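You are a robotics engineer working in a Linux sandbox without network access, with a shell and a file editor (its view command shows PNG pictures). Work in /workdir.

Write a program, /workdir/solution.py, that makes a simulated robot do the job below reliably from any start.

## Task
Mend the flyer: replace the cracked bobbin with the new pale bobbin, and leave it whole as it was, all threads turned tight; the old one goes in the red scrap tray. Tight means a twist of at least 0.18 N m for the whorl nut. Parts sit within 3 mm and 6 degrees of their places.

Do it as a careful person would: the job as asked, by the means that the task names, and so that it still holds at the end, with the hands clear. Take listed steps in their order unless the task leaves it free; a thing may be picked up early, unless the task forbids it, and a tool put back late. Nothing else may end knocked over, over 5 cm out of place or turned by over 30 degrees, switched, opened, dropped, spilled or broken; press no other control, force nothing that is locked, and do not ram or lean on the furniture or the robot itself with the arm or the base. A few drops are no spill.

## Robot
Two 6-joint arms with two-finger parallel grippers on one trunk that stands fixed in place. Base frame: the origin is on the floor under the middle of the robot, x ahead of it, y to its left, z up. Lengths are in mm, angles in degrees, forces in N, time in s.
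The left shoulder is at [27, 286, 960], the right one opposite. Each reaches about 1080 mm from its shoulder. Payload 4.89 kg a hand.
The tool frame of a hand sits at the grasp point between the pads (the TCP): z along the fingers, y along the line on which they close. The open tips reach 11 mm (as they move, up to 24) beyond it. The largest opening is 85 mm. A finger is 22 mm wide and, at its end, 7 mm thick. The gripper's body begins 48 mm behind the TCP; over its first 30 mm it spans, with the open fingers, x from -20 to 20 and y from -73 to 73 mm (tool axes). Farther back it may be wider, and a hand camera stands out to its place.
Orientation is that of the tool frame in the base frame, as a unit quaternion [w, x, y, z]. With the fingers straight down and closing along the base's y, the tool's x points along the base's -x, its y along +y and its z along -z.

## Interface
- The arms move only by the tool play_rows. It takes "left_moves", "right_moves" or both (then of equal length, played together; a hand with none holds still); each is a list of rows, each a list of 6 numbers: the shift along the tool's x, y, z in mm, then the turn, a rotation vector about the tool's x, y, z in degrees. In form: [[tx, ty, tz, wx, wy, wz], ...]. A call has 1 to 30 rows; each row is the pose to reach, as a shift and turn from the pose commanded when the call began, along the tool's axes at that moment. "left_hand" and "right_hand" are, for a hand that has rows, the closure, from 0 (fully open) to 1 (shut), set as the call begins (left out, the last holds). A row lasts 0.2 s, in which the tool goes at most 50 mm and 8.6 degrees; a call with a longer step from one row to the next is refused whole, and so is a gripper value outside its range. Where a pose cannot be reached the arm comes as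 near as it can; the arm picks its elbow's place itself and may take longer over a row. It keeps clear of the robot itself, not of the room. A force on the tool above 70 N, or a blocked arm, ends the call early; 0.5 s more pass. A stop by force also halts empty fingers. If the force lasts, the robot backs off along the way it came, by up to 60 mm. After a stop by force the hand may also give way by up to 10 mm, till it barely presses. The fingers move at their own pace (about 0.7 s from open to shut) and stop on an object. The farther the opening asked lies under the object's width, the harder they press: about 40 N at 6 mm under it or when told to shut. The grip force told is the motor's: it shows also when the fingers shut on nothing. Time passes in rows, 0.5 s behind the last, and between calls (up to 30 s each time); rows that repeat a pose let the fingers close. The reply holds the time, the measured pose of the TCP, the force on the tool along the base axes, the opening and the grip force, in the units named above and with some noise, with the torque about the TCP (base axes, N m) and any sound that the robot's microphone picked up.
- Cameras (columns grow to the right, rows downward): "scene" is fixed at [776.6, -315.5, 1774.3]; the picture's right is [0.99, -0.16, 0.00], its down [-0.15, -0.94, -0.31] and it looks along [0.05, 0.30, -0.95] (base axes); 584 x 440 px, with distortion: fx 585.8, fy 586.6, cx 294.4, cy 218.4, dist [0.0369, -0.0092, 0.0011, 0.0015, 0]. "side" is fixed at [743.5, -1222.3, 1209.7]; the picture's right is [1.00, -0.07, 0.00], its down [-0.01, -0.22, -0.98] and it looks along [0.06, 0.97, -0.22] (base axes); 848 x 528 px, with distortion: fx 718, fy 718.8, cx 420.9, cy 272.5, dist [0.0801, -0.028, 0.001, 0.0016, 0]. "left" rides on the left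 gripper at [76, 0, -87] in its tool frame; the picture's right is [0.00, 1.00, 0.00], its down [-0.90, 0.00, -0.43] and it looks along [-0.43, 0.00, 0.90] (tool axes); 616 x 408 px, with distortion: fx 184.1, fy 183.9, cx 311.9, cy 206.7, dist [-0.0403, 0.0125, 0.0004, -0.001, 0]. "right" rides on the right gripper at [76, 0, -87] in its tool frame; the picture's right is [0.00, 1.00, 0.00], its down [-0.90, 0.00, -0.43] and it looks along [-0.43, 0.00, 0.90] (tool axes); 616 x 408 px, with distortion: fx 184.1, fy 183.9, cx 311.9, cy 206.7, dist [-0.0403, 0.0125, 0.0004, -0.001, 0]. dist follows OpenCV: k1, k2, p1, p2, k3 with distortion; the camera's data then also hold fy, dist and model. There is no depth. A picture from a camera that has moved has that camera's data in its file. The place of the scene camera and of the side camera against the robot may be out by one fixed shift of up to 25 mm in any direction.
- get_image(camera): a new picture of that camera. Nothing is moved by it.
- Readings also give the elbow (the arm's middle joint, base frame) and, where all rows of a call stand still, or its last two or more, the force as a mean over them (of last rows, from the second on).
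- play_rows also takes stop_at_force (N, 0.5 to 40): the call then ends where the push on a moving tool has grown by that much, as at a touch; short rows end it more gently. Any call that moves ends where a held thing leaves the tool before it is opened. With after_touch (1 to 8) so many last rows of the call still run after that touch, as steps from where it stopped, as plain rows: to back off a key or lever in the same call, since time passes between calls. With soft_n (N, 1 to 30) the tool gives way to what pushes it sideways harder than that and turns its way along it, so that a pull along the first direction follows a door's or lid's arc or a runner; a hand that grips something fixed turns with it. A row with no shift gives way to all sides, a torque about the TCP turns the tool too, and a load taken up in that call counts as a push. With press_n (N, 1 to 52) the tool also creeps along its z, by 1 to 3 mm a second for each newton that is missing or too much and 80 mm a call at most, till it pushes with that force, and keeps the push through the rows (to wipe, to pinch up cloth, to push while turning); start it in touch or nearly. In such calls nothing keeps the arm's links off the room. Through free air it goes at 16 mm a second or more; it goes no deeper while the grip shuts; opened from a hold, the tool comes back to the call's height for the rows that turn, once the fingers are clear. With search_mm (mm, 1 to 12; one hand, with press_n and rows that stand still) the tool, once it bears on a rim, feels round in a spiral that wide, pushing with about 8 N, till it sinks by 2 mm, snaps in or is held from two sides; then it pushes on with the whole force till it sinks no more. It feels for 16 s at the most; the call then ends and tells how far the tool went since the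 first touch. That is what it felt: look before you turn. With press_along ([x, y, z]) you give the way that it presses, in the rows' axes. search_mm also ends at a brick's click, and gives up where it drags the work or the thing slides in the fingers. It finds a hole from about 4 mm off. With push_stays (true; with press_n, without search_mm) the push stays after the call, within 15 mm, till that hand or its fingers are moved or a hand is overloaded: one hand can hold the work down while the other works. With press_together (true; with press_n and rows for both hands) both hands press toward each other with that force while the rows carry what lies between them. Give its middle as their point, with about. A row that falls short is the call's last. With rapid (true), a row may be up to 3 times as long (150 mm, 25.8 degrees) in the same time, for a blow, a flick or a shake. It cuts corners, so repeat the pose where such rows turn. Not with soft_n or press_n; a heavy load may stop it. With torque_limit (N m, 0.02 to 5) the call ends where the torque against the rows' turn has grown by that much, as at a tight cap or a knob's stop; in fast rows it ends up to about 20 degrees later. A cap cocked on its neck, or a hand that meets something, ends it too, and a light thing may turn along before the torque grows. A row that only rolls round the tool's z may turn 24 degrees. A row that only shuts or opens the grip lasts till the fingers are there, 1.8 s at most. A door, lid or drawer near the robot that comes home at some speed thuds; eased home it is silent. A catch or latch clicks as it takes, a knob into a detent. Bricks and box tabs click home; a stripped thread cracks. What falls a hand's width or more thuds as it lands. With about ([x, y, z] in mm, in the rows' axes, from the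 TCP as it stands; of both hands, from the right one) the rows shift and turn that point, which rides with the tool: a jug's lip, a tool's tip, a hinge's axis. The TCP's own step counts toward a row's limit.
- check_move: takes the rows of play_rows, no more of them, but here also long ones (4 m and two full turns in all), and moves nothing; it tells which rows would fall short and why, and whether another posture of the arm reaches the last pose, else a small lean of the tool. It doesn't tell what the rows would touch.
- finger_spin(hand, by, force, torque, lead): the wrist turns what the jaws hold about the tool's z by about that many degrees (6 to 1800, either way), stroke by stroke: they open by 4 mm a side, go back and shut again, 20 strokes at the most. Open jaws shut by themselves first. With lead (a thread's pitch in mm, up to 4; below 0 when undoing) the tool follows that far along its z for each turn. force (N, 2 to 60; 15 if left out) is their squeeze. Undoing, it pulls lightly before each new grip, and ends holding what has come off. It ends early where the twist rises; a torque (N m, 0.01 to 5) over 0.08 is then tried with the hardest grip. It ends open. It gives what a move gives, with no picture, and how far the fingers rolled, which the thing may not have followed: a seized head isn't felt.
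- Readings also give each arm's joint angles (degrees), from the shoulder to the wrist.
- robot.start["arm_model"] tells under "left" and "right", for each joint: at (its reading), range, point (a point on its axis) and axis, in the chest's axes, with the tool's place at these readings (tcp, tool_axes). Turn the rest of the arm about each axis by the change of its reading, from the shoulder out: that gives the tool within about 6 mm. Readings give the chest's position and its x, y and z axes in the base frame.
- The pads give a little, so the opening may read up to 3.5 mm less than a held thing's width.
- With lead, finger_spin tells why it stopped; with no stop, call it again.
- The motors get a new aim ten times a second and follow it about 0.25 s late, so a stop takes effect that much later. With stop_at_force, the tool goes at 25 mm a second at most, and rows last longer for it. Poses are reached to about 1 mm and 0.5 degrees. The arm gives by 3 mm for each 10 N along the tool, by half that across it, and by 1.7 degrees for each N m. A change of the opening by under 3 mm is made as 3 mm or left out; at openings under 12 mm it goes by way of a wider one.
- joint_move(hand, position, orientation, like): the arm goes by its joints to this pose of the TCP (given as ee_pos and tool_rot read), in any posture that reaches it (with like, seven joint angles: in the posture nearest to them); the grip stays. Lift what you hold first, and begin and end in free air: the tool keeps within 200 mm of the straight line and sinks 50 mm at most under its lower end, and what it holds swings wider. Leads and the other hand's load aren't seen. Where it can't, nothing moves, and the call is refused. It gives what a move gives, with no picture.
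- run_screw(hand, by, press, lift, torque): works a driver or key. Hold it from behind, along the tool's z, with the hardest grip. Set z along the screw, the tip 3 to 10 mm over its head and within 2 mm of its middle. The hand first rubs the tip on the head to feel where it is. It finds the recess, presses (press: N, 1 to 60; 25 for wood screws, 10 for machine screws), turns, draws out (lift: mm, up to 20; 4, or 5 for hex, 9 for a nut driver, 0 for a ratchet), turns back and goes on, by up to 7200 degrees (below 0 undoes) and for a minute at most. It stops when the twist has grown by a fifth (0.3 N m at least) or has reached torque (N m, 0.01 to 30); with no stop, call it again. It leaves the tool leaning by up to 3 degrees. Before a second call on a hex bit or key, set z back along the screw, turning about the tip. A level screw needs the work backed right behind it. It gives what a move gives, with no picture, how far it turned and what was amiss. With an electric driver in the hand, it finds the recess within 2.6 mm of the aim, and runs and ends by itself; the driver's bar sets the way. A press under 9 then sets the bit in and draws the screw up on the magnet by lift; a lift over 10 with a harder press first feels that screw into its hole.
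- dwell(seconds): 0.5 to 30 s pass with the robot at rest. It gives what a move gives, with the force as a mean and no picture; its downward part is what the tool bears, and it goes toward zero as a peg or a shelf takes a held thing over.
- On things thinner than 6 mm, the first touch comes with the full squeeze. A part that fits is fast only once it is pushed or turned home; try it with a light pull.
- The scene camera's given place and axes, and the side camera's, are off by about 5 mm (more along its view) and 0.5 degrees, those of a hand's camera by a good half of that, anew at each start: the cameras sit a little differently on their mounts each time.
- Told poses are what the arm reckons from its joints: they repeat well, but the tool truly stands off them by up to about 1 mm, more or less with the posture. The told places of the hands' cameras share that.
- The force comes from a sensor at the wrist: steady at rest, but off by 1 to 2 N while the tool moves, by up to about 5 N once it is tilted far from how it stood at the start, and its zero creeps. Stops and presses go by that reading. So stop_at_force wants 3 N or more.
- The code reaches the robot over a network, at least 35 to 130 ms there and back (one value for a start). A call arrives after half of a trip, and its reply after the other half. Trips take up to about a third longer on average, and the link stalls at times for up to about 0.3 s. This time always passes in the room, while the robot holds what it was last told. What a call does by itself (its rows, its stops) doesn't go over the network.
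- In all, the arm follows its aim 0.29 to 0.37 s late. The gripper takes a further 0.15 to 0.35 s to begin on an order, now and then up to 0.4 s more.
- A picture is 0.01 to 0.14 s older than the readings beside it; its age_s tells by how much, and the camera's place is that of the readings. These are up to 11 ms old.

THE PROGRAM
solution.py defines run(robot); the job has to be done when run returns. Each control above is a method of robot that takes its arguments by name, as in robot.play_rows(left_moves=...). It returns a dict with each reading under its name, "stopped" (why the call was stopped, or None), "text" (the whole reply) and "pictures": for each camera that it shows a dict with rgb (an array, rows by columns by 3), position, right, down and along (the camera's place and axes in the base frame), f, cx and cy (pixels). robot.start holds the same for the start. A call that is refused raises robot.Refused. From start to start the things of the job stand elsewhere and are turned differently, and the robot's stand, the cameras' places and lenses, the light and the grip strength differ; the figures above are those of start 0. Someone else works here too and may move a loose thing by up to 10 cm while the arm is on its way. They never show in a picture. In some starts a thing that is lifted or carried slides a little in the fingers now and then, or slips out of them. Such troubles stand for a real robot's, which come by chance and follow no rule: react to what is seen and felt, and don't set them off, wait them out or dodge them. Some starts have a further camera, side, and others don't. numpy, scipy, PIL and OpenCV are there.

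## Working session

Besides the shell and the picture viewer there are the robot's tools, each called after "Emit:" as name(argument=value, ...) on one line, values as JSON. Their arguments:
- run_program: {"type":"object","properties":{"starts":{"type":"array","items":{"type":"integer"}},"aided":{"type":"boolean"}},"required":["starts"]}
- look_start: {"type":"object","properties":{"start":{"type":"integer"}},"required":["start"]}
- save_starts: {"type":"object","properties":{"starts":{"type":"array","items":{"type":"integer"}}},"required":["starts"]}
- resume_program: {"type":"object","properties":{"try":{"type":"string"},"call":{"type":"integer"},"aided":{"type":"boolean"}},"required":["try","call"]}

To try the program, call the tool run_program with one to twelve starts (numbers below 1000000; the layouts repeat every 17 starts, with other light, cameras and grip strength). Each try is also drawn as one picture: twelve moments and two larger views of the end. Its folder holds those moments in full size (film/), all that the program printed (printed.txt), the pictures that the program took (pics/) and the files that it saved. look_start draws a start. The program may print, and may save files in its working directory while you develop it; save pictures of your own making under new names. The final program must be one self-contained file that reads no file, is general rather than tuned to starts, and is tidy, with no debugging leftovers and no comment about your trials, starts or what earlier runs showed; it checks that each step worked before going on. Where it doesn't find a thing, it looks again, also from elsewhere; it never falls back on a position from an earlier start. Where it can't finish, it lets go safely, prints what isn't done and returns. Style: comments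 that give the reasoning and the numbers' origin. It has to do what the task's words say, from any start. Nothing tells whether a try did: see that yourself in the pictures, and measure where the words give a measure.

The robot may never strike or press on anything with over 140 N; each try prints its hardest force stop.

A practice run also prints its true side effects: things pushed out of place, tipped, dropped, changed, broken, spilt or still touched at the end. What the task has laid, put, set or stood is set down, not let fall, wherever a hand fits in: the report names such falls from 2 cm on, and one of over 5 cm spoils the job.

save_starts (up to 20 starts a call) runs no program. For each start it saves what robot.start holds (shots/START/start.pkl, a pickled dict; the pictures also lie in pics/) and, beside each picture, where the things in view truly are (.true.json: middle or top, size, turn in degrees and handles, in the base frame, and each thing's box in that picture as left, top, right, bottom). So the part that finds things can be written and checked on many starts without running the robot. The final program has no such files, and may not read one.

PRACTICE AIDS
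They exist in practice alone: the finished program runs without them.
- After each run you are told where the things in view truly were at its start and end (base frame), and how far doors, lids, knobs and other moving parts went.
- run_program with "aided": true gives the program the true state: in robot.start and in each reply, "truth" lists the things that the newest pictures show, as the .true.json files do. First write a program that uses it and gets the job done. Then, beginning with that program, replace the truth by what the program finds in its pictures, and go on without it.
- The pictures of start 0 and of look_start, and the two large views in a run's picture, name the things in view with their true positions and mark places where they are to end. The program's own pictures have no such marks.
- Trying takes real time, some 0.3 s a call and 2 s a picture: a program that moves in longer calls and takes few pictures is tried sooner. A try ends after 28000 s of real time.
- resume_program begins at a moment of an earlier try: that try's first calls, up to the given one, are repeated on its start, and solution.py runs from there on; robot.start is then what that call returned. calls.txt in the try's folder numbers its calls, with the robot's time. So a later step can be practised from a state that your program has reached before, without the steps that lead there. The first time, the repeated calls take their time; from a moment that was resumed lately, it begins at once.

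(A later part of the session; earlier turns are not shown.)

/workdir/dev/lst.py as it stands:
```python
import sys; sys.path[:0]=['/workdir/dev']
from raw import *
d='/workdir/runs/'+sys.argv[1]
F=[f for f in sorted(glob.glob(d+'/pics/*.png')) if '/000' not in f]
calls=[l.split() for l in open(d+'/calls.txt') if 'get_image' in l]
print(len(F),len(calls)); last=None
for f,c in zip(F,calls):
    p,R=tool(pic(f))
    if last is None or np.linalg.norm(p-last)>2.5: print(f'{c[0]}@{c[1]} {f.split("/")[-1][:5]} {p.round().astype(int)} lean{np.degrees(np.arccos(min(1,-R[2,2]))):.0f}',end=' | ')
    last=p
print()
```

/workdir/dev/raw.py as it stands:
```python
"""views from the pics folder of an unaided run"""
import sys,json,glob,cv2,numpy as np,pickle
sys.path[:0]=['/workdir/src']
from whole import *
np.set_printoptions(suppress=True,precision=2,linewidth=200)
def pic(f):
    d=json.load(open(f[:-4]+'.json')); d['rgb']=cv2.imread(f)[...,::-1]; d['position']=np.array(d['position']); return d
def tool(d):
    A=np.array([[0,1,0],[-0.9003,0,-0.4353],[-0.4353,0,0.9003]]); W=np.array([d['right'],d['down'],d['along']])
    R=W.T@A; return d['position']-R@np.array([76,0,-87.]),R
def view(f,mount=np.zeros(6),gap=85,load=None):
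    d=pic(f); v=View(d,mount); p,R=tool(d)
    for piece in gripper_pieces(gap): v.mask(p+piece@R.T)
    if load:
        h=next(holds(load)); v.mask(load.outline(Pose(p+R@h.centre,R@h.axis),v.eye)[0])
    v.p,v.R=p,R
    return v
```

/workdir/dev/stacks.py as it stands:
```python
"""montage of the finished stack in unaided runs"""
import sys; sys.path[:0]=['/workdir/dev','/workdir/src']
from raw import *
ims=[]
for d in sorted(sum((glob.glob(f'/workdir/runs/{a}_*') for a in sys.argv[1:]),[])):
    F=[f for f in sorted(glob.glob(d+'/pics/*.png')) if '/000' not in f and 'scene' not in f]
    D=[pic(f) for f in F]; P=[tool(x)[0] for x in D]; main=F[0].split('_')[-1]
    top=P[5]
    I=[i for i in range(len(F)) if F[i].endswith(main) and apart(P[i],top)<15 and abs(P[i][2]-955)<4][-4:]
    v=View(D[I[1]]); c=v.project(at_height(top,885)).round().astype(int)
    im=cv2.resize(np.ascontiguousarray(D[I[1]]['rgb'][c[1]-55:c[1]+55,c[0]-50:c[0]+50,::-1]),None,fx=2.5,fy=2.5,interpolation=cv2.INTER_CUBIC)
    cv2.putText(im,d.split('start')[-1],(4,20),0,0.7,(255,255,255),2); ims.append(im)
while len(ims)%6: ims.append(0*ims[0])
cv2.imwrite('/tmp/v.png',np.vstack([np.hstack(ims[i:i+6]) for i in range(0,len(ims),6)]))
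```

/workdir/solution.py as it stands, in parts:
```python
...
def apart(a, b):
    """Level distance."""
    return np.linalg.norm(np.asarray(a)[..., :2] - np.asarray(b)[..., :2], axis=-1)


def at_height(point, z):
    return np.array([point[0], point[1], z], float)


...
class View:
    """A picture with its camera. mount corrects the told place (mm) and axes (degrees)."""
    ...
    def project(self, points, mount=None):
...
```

Emit:
run_program(starts=[50020,50021,50022,50023,50024,50025,50026,50027])

```text
start 50020: the program ran to its end; ended at 634 s after 349 calls; force stops 0; side effects: none; picture: runs/051_start50020/film.png
truly, at the start (base frame, mm): spinning flyer middle [819.0, -112.0, 836.0], turned -36.0 degrees; pale bobbin middle [770.0, 150.0, 788.0], turned 86.0 degrees; nylon spacer middle [822.0, -107.0, 888.0], turned -36.0 degrees; grooved whorl middle [822.0, -107.0, 902.0], turned -36.0 degrees; whorl nut middle [822.0, -107.0, 918.0], turned -36.0 degrees; cracked bobbin middle [822.0, -107.0, 844.0], turned -36.0 degrees; red scrap tray top [988.0, -218.0, 752.0], turned -134.0 degrees; blue work board middle [781.0, -88.0, 744.0], turned -44.0 degrees
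truly, at the end (base frame, mm): spinning flyer middle [819.0, -112.0, 836.0], turned -37.0 degrees; pale bobbin middle [823.0, -107.0, 844.0], turned 41.0 degrees; nylon spacer middle [823.0, -108.0, 888.0], turned -38.0 degrees; grooved whorl middle [823.0, -107.0, 902.0], turned -49.0 degrees; whorl nut middle [823.0, -107.0, 918.0], turned 1.0 degrees; cracked bobbin middle [984.0, -219.0, 792.0], turned -13.0 degrees; red scrap tray top [988.0, -218.0, 752.0], turned -134.0 degrees
The whorl nut is turned on with 0.37 N m.
The flyer is mended, and the cracked bobbin is in the scrap tray.

start 50021: the program ran to its end; ended at 632 s after 382 calls; force stops 0; side effects: none; picture: runs/051_start50021/film.png
truly, at the start (base frame, mm): spinning flyer middle [662.0, -153.0, 836.0], turned -88.0 degrees; pale bobbin middle [639.0, 41.0, 788.0], turned -72.0 degrees; nylon spacer middle [669.0, -153.0, 888.0], turned -88.0 degrees; grooved whorl middle [669.0, -153.0, 902.0], turned -87.0 degrees; whorl nut middle [669.0, -153.0, 918.0], turned -87.0 degrees; cracked bobbin middle [669.0, -153.0, 844.0], turned -88.0 degrees; red scrap tray top [855.0, -238.0, 752.0], turned -137.0 degrees
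truly, at the end (base frame, mm): spinning flyer middle [660.0, -153.0, 836.0], turned -89.0 degrees; pale bobbin middle [666.0, -153.0, 844.0], turned -35.0 degrees; nylon spacer middle [666.0, -153.0, 888.0], turned -92.0 degrees; grooved whorl middle [667.0, -152.0, 902.0], turned -91.0 degrees; whorl nut middle [666.0, -152.0, 918.0], turned -32.0 degrees; cracked bobbin middle [856.0, -242.0, 792.0], turned -102.0 degrees; red scrap tray top [855.0, -238.0, 752.0], turned -137.0 degrees
The whorl nut is turned on with 0.40 N m.
The flyer is mended, and the cracked bobbin is in the scrap tray.

start 50022: the program ran to its end; ended at 707 s after 402 calls; force stops 0; side effects: none; picture: runs/051_start50022/film.png
truly, at the start (base frame, mm): spinning flyer middle [571.0, -10.0, 836.0], turned 6.0 degrees; pale bobbin middle [579.0, 256.0, 788.0], turned 140.0 degrees; nylon spacer middle [570.0, -4.0, 888.0], turned 6.0 degrees; grooved whorl middle [570.0, -4.0, 902.0], turned 6.0 degrees; whorl nut middle [570.0, -4.0, 918.0], turned 6.0 degrees; cracked bobbin middle [570.0, -4.0, 844.0], turned 6.0 degrees; red scrap tray top [848.0, -155.0, 752.0], turned -135.0 degrees; flyer leaflet middle [903.0, 140.0, 873.0], turned -44.0 degrees; blue work board middle [644.0, -19.0, 744.0], turned -45.0 degrees
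truly, at the end (base frame, mm): spinning flyer middle [571.0, -11.0, 836.0], turned 6.0 degrees; pale bobbin middle [570.0, -4.0, 844.0], turned 130.0 degrees; nylon spacer middle [570.0, -5.0, 888.0], turned 6.0 degrees; grooved whorl middle [570.0, -5.0, 902.0], turned 52.0 degrees; whorl nut middle [570.0, -4.0, 918.0], turned 24.0 degrees; cracked bobbin middle [848.0, -153.0, 792.0], turned -9.0 degrees; red scrap tray top [848.0, -155.0, 752.0], turned -135.0 degrees
Setback: the grooved whorl was not between the fingers as they shut.
The whorl nut is turned on with 0.39 N m.
The flyer is mended, and the cracked bobbin is in the scrap tray.

start 50023: the program ran to its end; ended at 739 s after 427 calls; force stops 0; side effects: none; picture: runs/051_start50023/film.png
truly, at the start (base frame, mm): spinning flyer middle [693.0, -88.0, 836.0], turned -92.0 degrees; pale bobbin middle [682.0, 119.0, 788.0], turned -92.0 degrees; grooved whorl middle [699.0, -88.0, 902.0], turned -92.0 degrees; whorl nut middle [699.0, -88.0, 918.0], turned -92.0 degrees; cracked bobbin middle [699.0, -88.0, 844.0], turned -92.0 degrees; red scrap tray top [944.0, -248.0, 752.0], turned -138.0 degrees
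truly, at the end (base frame, mm): spinning flyer middle [692.0, -87.0, 836.0], turned -93.0 degrees; pale bobbin middle [697.0, -87.0, 844.0], turned 117.0 degrees; grooved whorl middle [698.0, -87.0, 902.0], turned -98.0 degrees; whorl nut middle [698.0, -87.0, 918.0], turned -33.0 degrees; cracked bobbin middle [943.0, -248.0, 792.0], turned -122.0 degrees; red scrap tray top [944.0, -248.0, 752.0], turned -138.0 degrees
Setback: the pale bobbin has slipped out of the fingers.
The whorl nut is turned on with 0.38 N m.
The flyer is mended, and the cracked bobbin is in the scrap tray.

start 50024: the program ran to its end; ended at 605 s after 349 calls; force stops 0; side effects: none; picture: runs/051_start50024/film.png
truly, at the start (base frame, mm): spinning flyer middle [715.0, -127.0, 836.0], turned -47.0 degrees; pale bobbin middle [590.0, 114.0, 788.0], turned 174.0 degrees; nylon spacer middle [719.0, -123.0, 888.0], turned -47.0 degrees; grooved whorl middle [719.0, -123.0, 902.0], turned -47.0 degrees; whorl nut middle [719.0, -123.0, 918.0], turned -47.0 degrees; cracked bobbin middle [719.0, -123.0, 844.0], turned -47.0 degrees; red scrap tray top [896.0, -235.0, 752.0], turned -133.0 degrees
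truly, at the end (base frame, mm): spinning flyer middle [715.0, -128.0, 836.0], turned -47.0 degrees; pale bobbin middle [721.0, -124.0, 844.0], turned 114.0 degrees; nylon spacer middle [721.0, -123.0, 888.0], turned -48.0 degrees; grooved whorl middle [720.0, -123.0, 902.0], turned -17.0 degrees; whorl nut middle [720.0, -123.0, 918.0], turned 2.0 degrees; cracked bobbin middle [897.0, -237.0, 792.0], turned -61.0 degrees; red scrap tray top [896.0, -235.0, 752.0], turned -133.0 degrees
The whorl nut is turned on with 0.43 N m.
The flyer is mended, and the cracked bobbin is in the scrap tray.

start 50025: the program ran to its end; ended at 641 s after 342 calls; force stops 0; side effects: none; picture: runs/051_start50025/film.png
truly, at the start (base frame, mm): spinning flyer middle [685.0, -18.0, 836.0], turned -97.0 degrees; pale bobbin middle [706.0, 227.0, 788.0], turned -97.0 degrees; nylon spacer middle [692.0, -19.0, 888.0], turned -97.0 degrees; grooved whorl middle [692.0, -19.0, 902.0], turned -97.0 degrees; whorl nut middle [692.0, -19.0, 918.0], turned -97.0 degrees; cracked bobbin middle [692.0, -19.0, 844.0], turned -97.0 degrees; red scrap tray top [935.0, -167.0, 752.0], turned -135.0 degrees; blue work board middle [731.0, -32.0, 744.0], turned -45.0 degrees
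truly, at the end (base frame, mm): spinning flyer middle [684.0, -18.0, 836.0], turned -97.0 degrees; pale bobbin middle [691.0, -19.0, 844.0], turned -71.0 degrees; nylon spacer middle [691.0, -18.0, 888.0], turned -96.0 degrees; grooved whorl middle [691.0, -18.0, 902.0], turned -98.0 degrees; whorl nut middle [691.0, -19.0, 918.0], turned -61.0 degrees; cracked bobbin middle [933.0, -167.0, 792.0], turned -127.0 degrees; red scrap tray top [935.0, -167.0, 752.0], turned -135.0 degrees
The whorl nut is turned on with 0.39 N m.
The flyer is mended, and the cracked bobbin is in the scrap tray.

start 50026: the program ran to its end; ended at 670 s after 390 calls; force stops 0; side effects: none; picture: runs/051_start50026/film.png
truly, at the start (base frame, mm): spinning flyer middle [608.0, -58.0, 836.0], turned -71.0 degrees; pale bobbin middle [707.0, 117.0, 788.0], turned -81.0 degrees; grooved whorl middle [614.0, -55.0, 902.0], turned -71.0 degrees; whorl nut middle [614.0, -55.0, 918.0], turned -71.0 degrees; cracked bobbin middle [614.0, -55.0, 844.0], turned -71.0 degrees; red scrap tray top [907.0, -182.0, 752.0], turned -134.0 degrees; blue work board middle [699.0, -52.0, 744.0], turned -44.0 degrees
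truly, at the end (base frame, mm): spinning flyer middle [608.0, -57.0, 836.0], turned -72.0 degrees; pale bobbin middle [614.0, -55.0, 844.0], turned -19.0 degrees; grooved whorl middle [614.0, -55.0, 902.0], turned -67.0 degrees; whorl nut middle [614.0, -55.0, 918.0], turned -26.0 degrees; cracked bobbin middle [904.0, -182.0, 792.0], turned -86.0 degrees; red scrap tray top [907.0, -182.0, 752.0], turned -134.0 degrees
Setback: the grooved whorl was not between the fingers as they shut.
The whorl nut is turned on with 0.42 N m.
The flyer is mended, and the cracked bobbin is in the scrap tray.

start 50027: the program ran to its end; ended at 882 s after 510 calls; force stops 0; side effects: none; picture: runs/051_start50027/film.png
truly, at the start (base frame, mm): spinning flyer middle [754.0, 172.0, 836.0], turned -103.0 degrees; pale bobbin middle [692.0, 334.0, 788.0], turned -140.0 degrees; nylon spacer middle [760.0, 171.0, 888.0], turned -103.0 degrees; grooved whorl middle [760.0, 171.0, 902.0], turned -103.0 degrees; whorl nut middle [760.0, 171.0, 918.0], turned -103.0 degrees; cracked bobbin middle [760.0, 171.0, 844.0], turned -103.0 degrees; red scrap tray top [948.0, -37.0, 752.0], turned -137.0 degrees
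truly, at the end (base frame, mm): spinning flyer middle [754.0, 172.0, 836.0], turned -104.0 degrees; pale bobbin middle [761.0, 170.0, 844.0], turned 96.0 degrees; nylon spacer middle [761.0, 170.0, 888.0], turned 1.0 degrees; grooved whorl middle [761.0, 170.0, 902.0], turned -107.0 degrees; whorl nut middle [761.0, 170.0, 918.0], turned -47.0 degrees; cracked bobbin middle [947.0, -40.0, 792.0], turned -72.0 degrees; red scrap tray top [948.0, -37.0, 752.0], turned -137.0 degrees
Setback: the pale bobbin has slipped out of the fingers.
Setback: the nylon spacer has slipped out of the fingers.
Setback: the whorl nut has slipped out of the fingers.
The whorl nut is turned on with 0.37 N m.
The flyer is mended, and the cracked bobbin is in the scrap tray.
```

```bash
cd /workdir && python3 dev/stacks.py 050 051 && cat > /tmp/sp.py <<'E'
import sys; sys.path[:0]=['/workdir/dev','/workdir/src']
from raw import *
ims=[]
for r in '048_start278 050_start50012 050_start50013 051_start50023 051_start50026'.split():
    F=[f for f in sorted(glob.glob(f'/workdir/runs/{r}/pics/*.png')) if '/000' not in f and 'scene' not in f]
    D=[pic(f) for f in F]; P=[tool(x)[0] for x in D]; main=F[0].split('_')[-1]; top=P[5]
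    I=[i for i in range(len(F)) if F[i].endswith(main) and apart(P[i],top)<15 and abs(P[i][2]-984.5)<4]
    i=I[-2]; v=View(D[i]); c=v.project(at_height(top,895)).round().astype(int)
    im=cv2.resize(np.ascontiguousarray(D[i]['rgb'][c[1]-55:c[1]+55,c[0]-50:c[0]+50,::-1]),None,fx=2.5,fy=2.5,interpolation=cv2.INTER_CUBIC)
    cv2.putText(im,r.split('start')[-1]+' spacer',(4,20),0,0.7,(255,255,255),2); ims.append(im)
cv2.imwrite('/tmp/v2.png',np.vstack([cv2.imread('/tmp/v.png'),np.hstack(ims+[0*ims[0]])]))
E
python3 /tmp/sp.py; for r in 051_start50022 051_start50026; do echo "== $r"; python3 dev/lst.py $r | tr '|' '\n' | grep -E " (81[3-7]|7[67][0-9])\]" | tr '\n' '|'; echo; done; md5sum solution.py runs/051_start50027/solution.py; grep -c "slipped" runs/04[89]*/printed.txt runs/05[01]*/printed.txt | grep -v ":0"; grep -h "Setback" runs/04[89]*/printed.txt runs/05[01]*/printed.txt | grep -v slipped
```

```text
== 051_start50022
 112@207.5 138_l [731 -49 814] lean0 | 186@328.6 221_l [372 117 772] lean0 | 213@362.9 249_l [734 -48 815] lean0 | 257@447.3 297_l [676 -90 814] lean0 | 261@453.8 302_l [674 -90 770] lean1 | 291@492.6 333_l [492 147 773] lean1 |
== 051_start50026
 116@202.2 140_r [789 -65 814] lean0 | 194@324.4 227_r [458  70 773] lean0 | 220@357.5 255_r [790 -64 815] lean0 | 263@441.0 302_r [851 -65 814] lean0 | 267@447.4 306_r [850 -66 769] lean0 | 298@488.3 339_r [563 130 774] lean1 |
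bd8c3a31bc7f607cd29c2ea35dba28e8  solution.py
bd8c3a31bc7f607cd29c2ea35dba28e8  runs/051_start50027/solution.py
runs/048_start275/printed.txt:2
runs/048_start276/printed.txt:1
runs/049_start287/printed.txt:1
runs/049_start288/printed.txt:2
runs/050_start50017/printed.txt:2
runs/051_start50023/printed.txt:1
runs/051_start50027/printed.txt:3
Setback: the fingers met something on their way to the pale bobbin.
Setback: the whorl nut was not between the fingers as they shut.
Setback: the pale bobbin was not between the fingers as they shut.
Setback: the grooved whorl was not between the fingers as they shut.
Setback: the grooved whorl was not between the fingers as they shut.
```

View /tmp/v2.png

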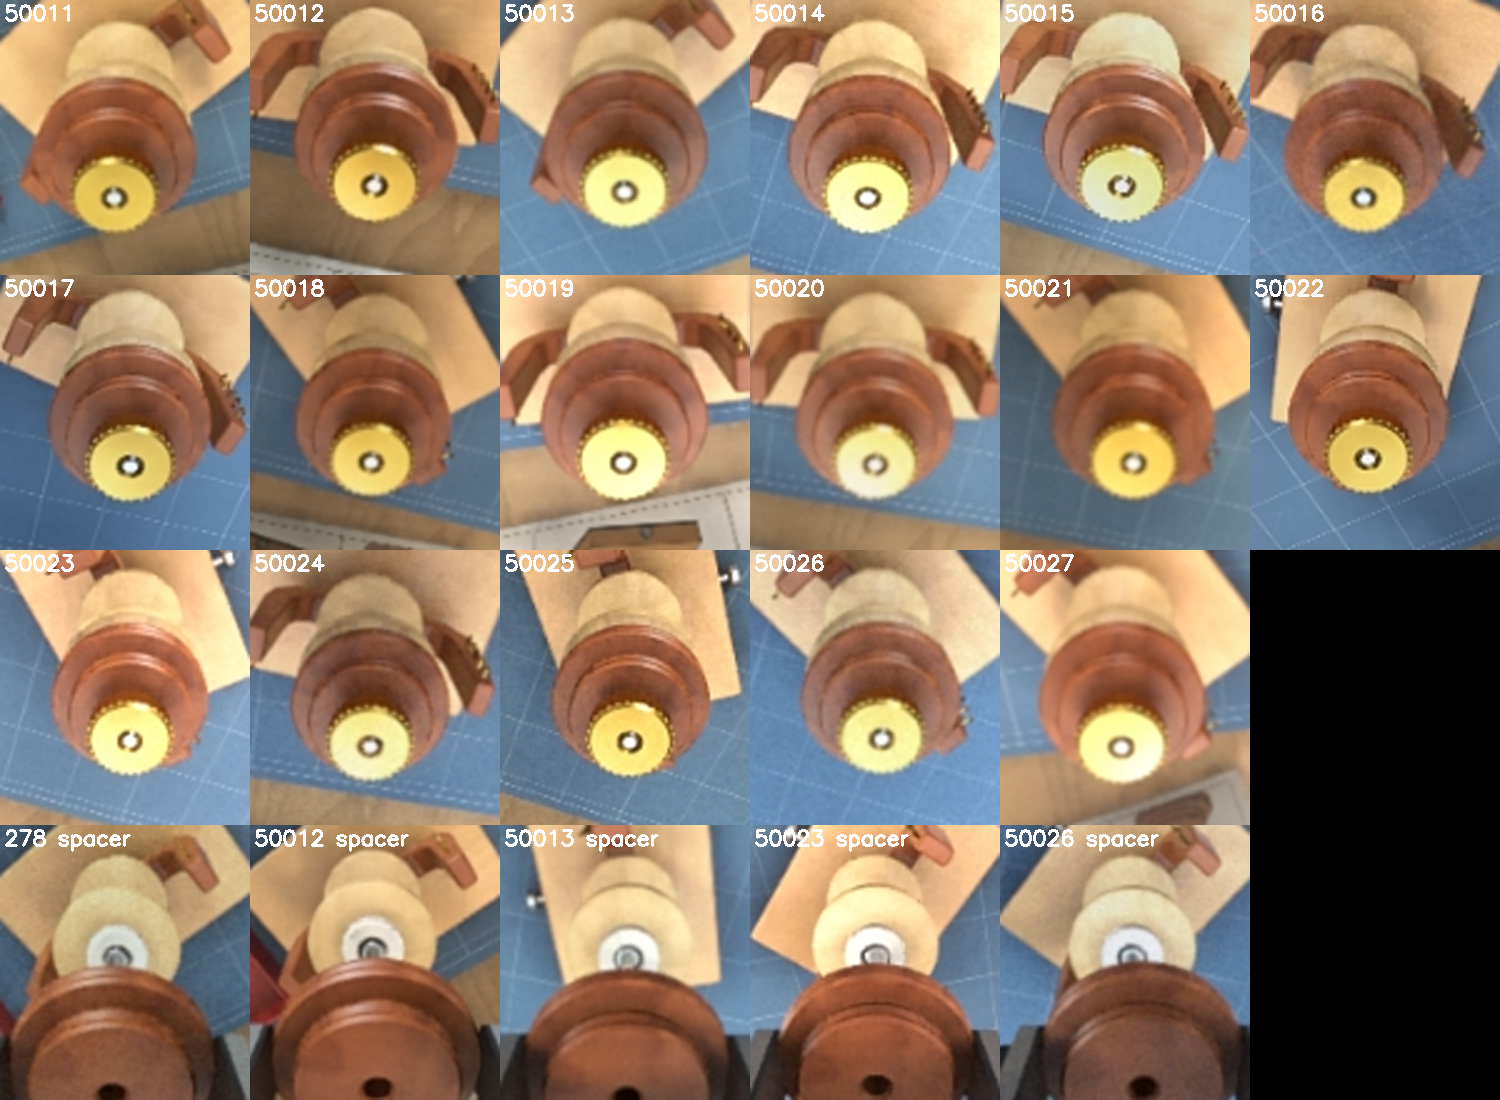

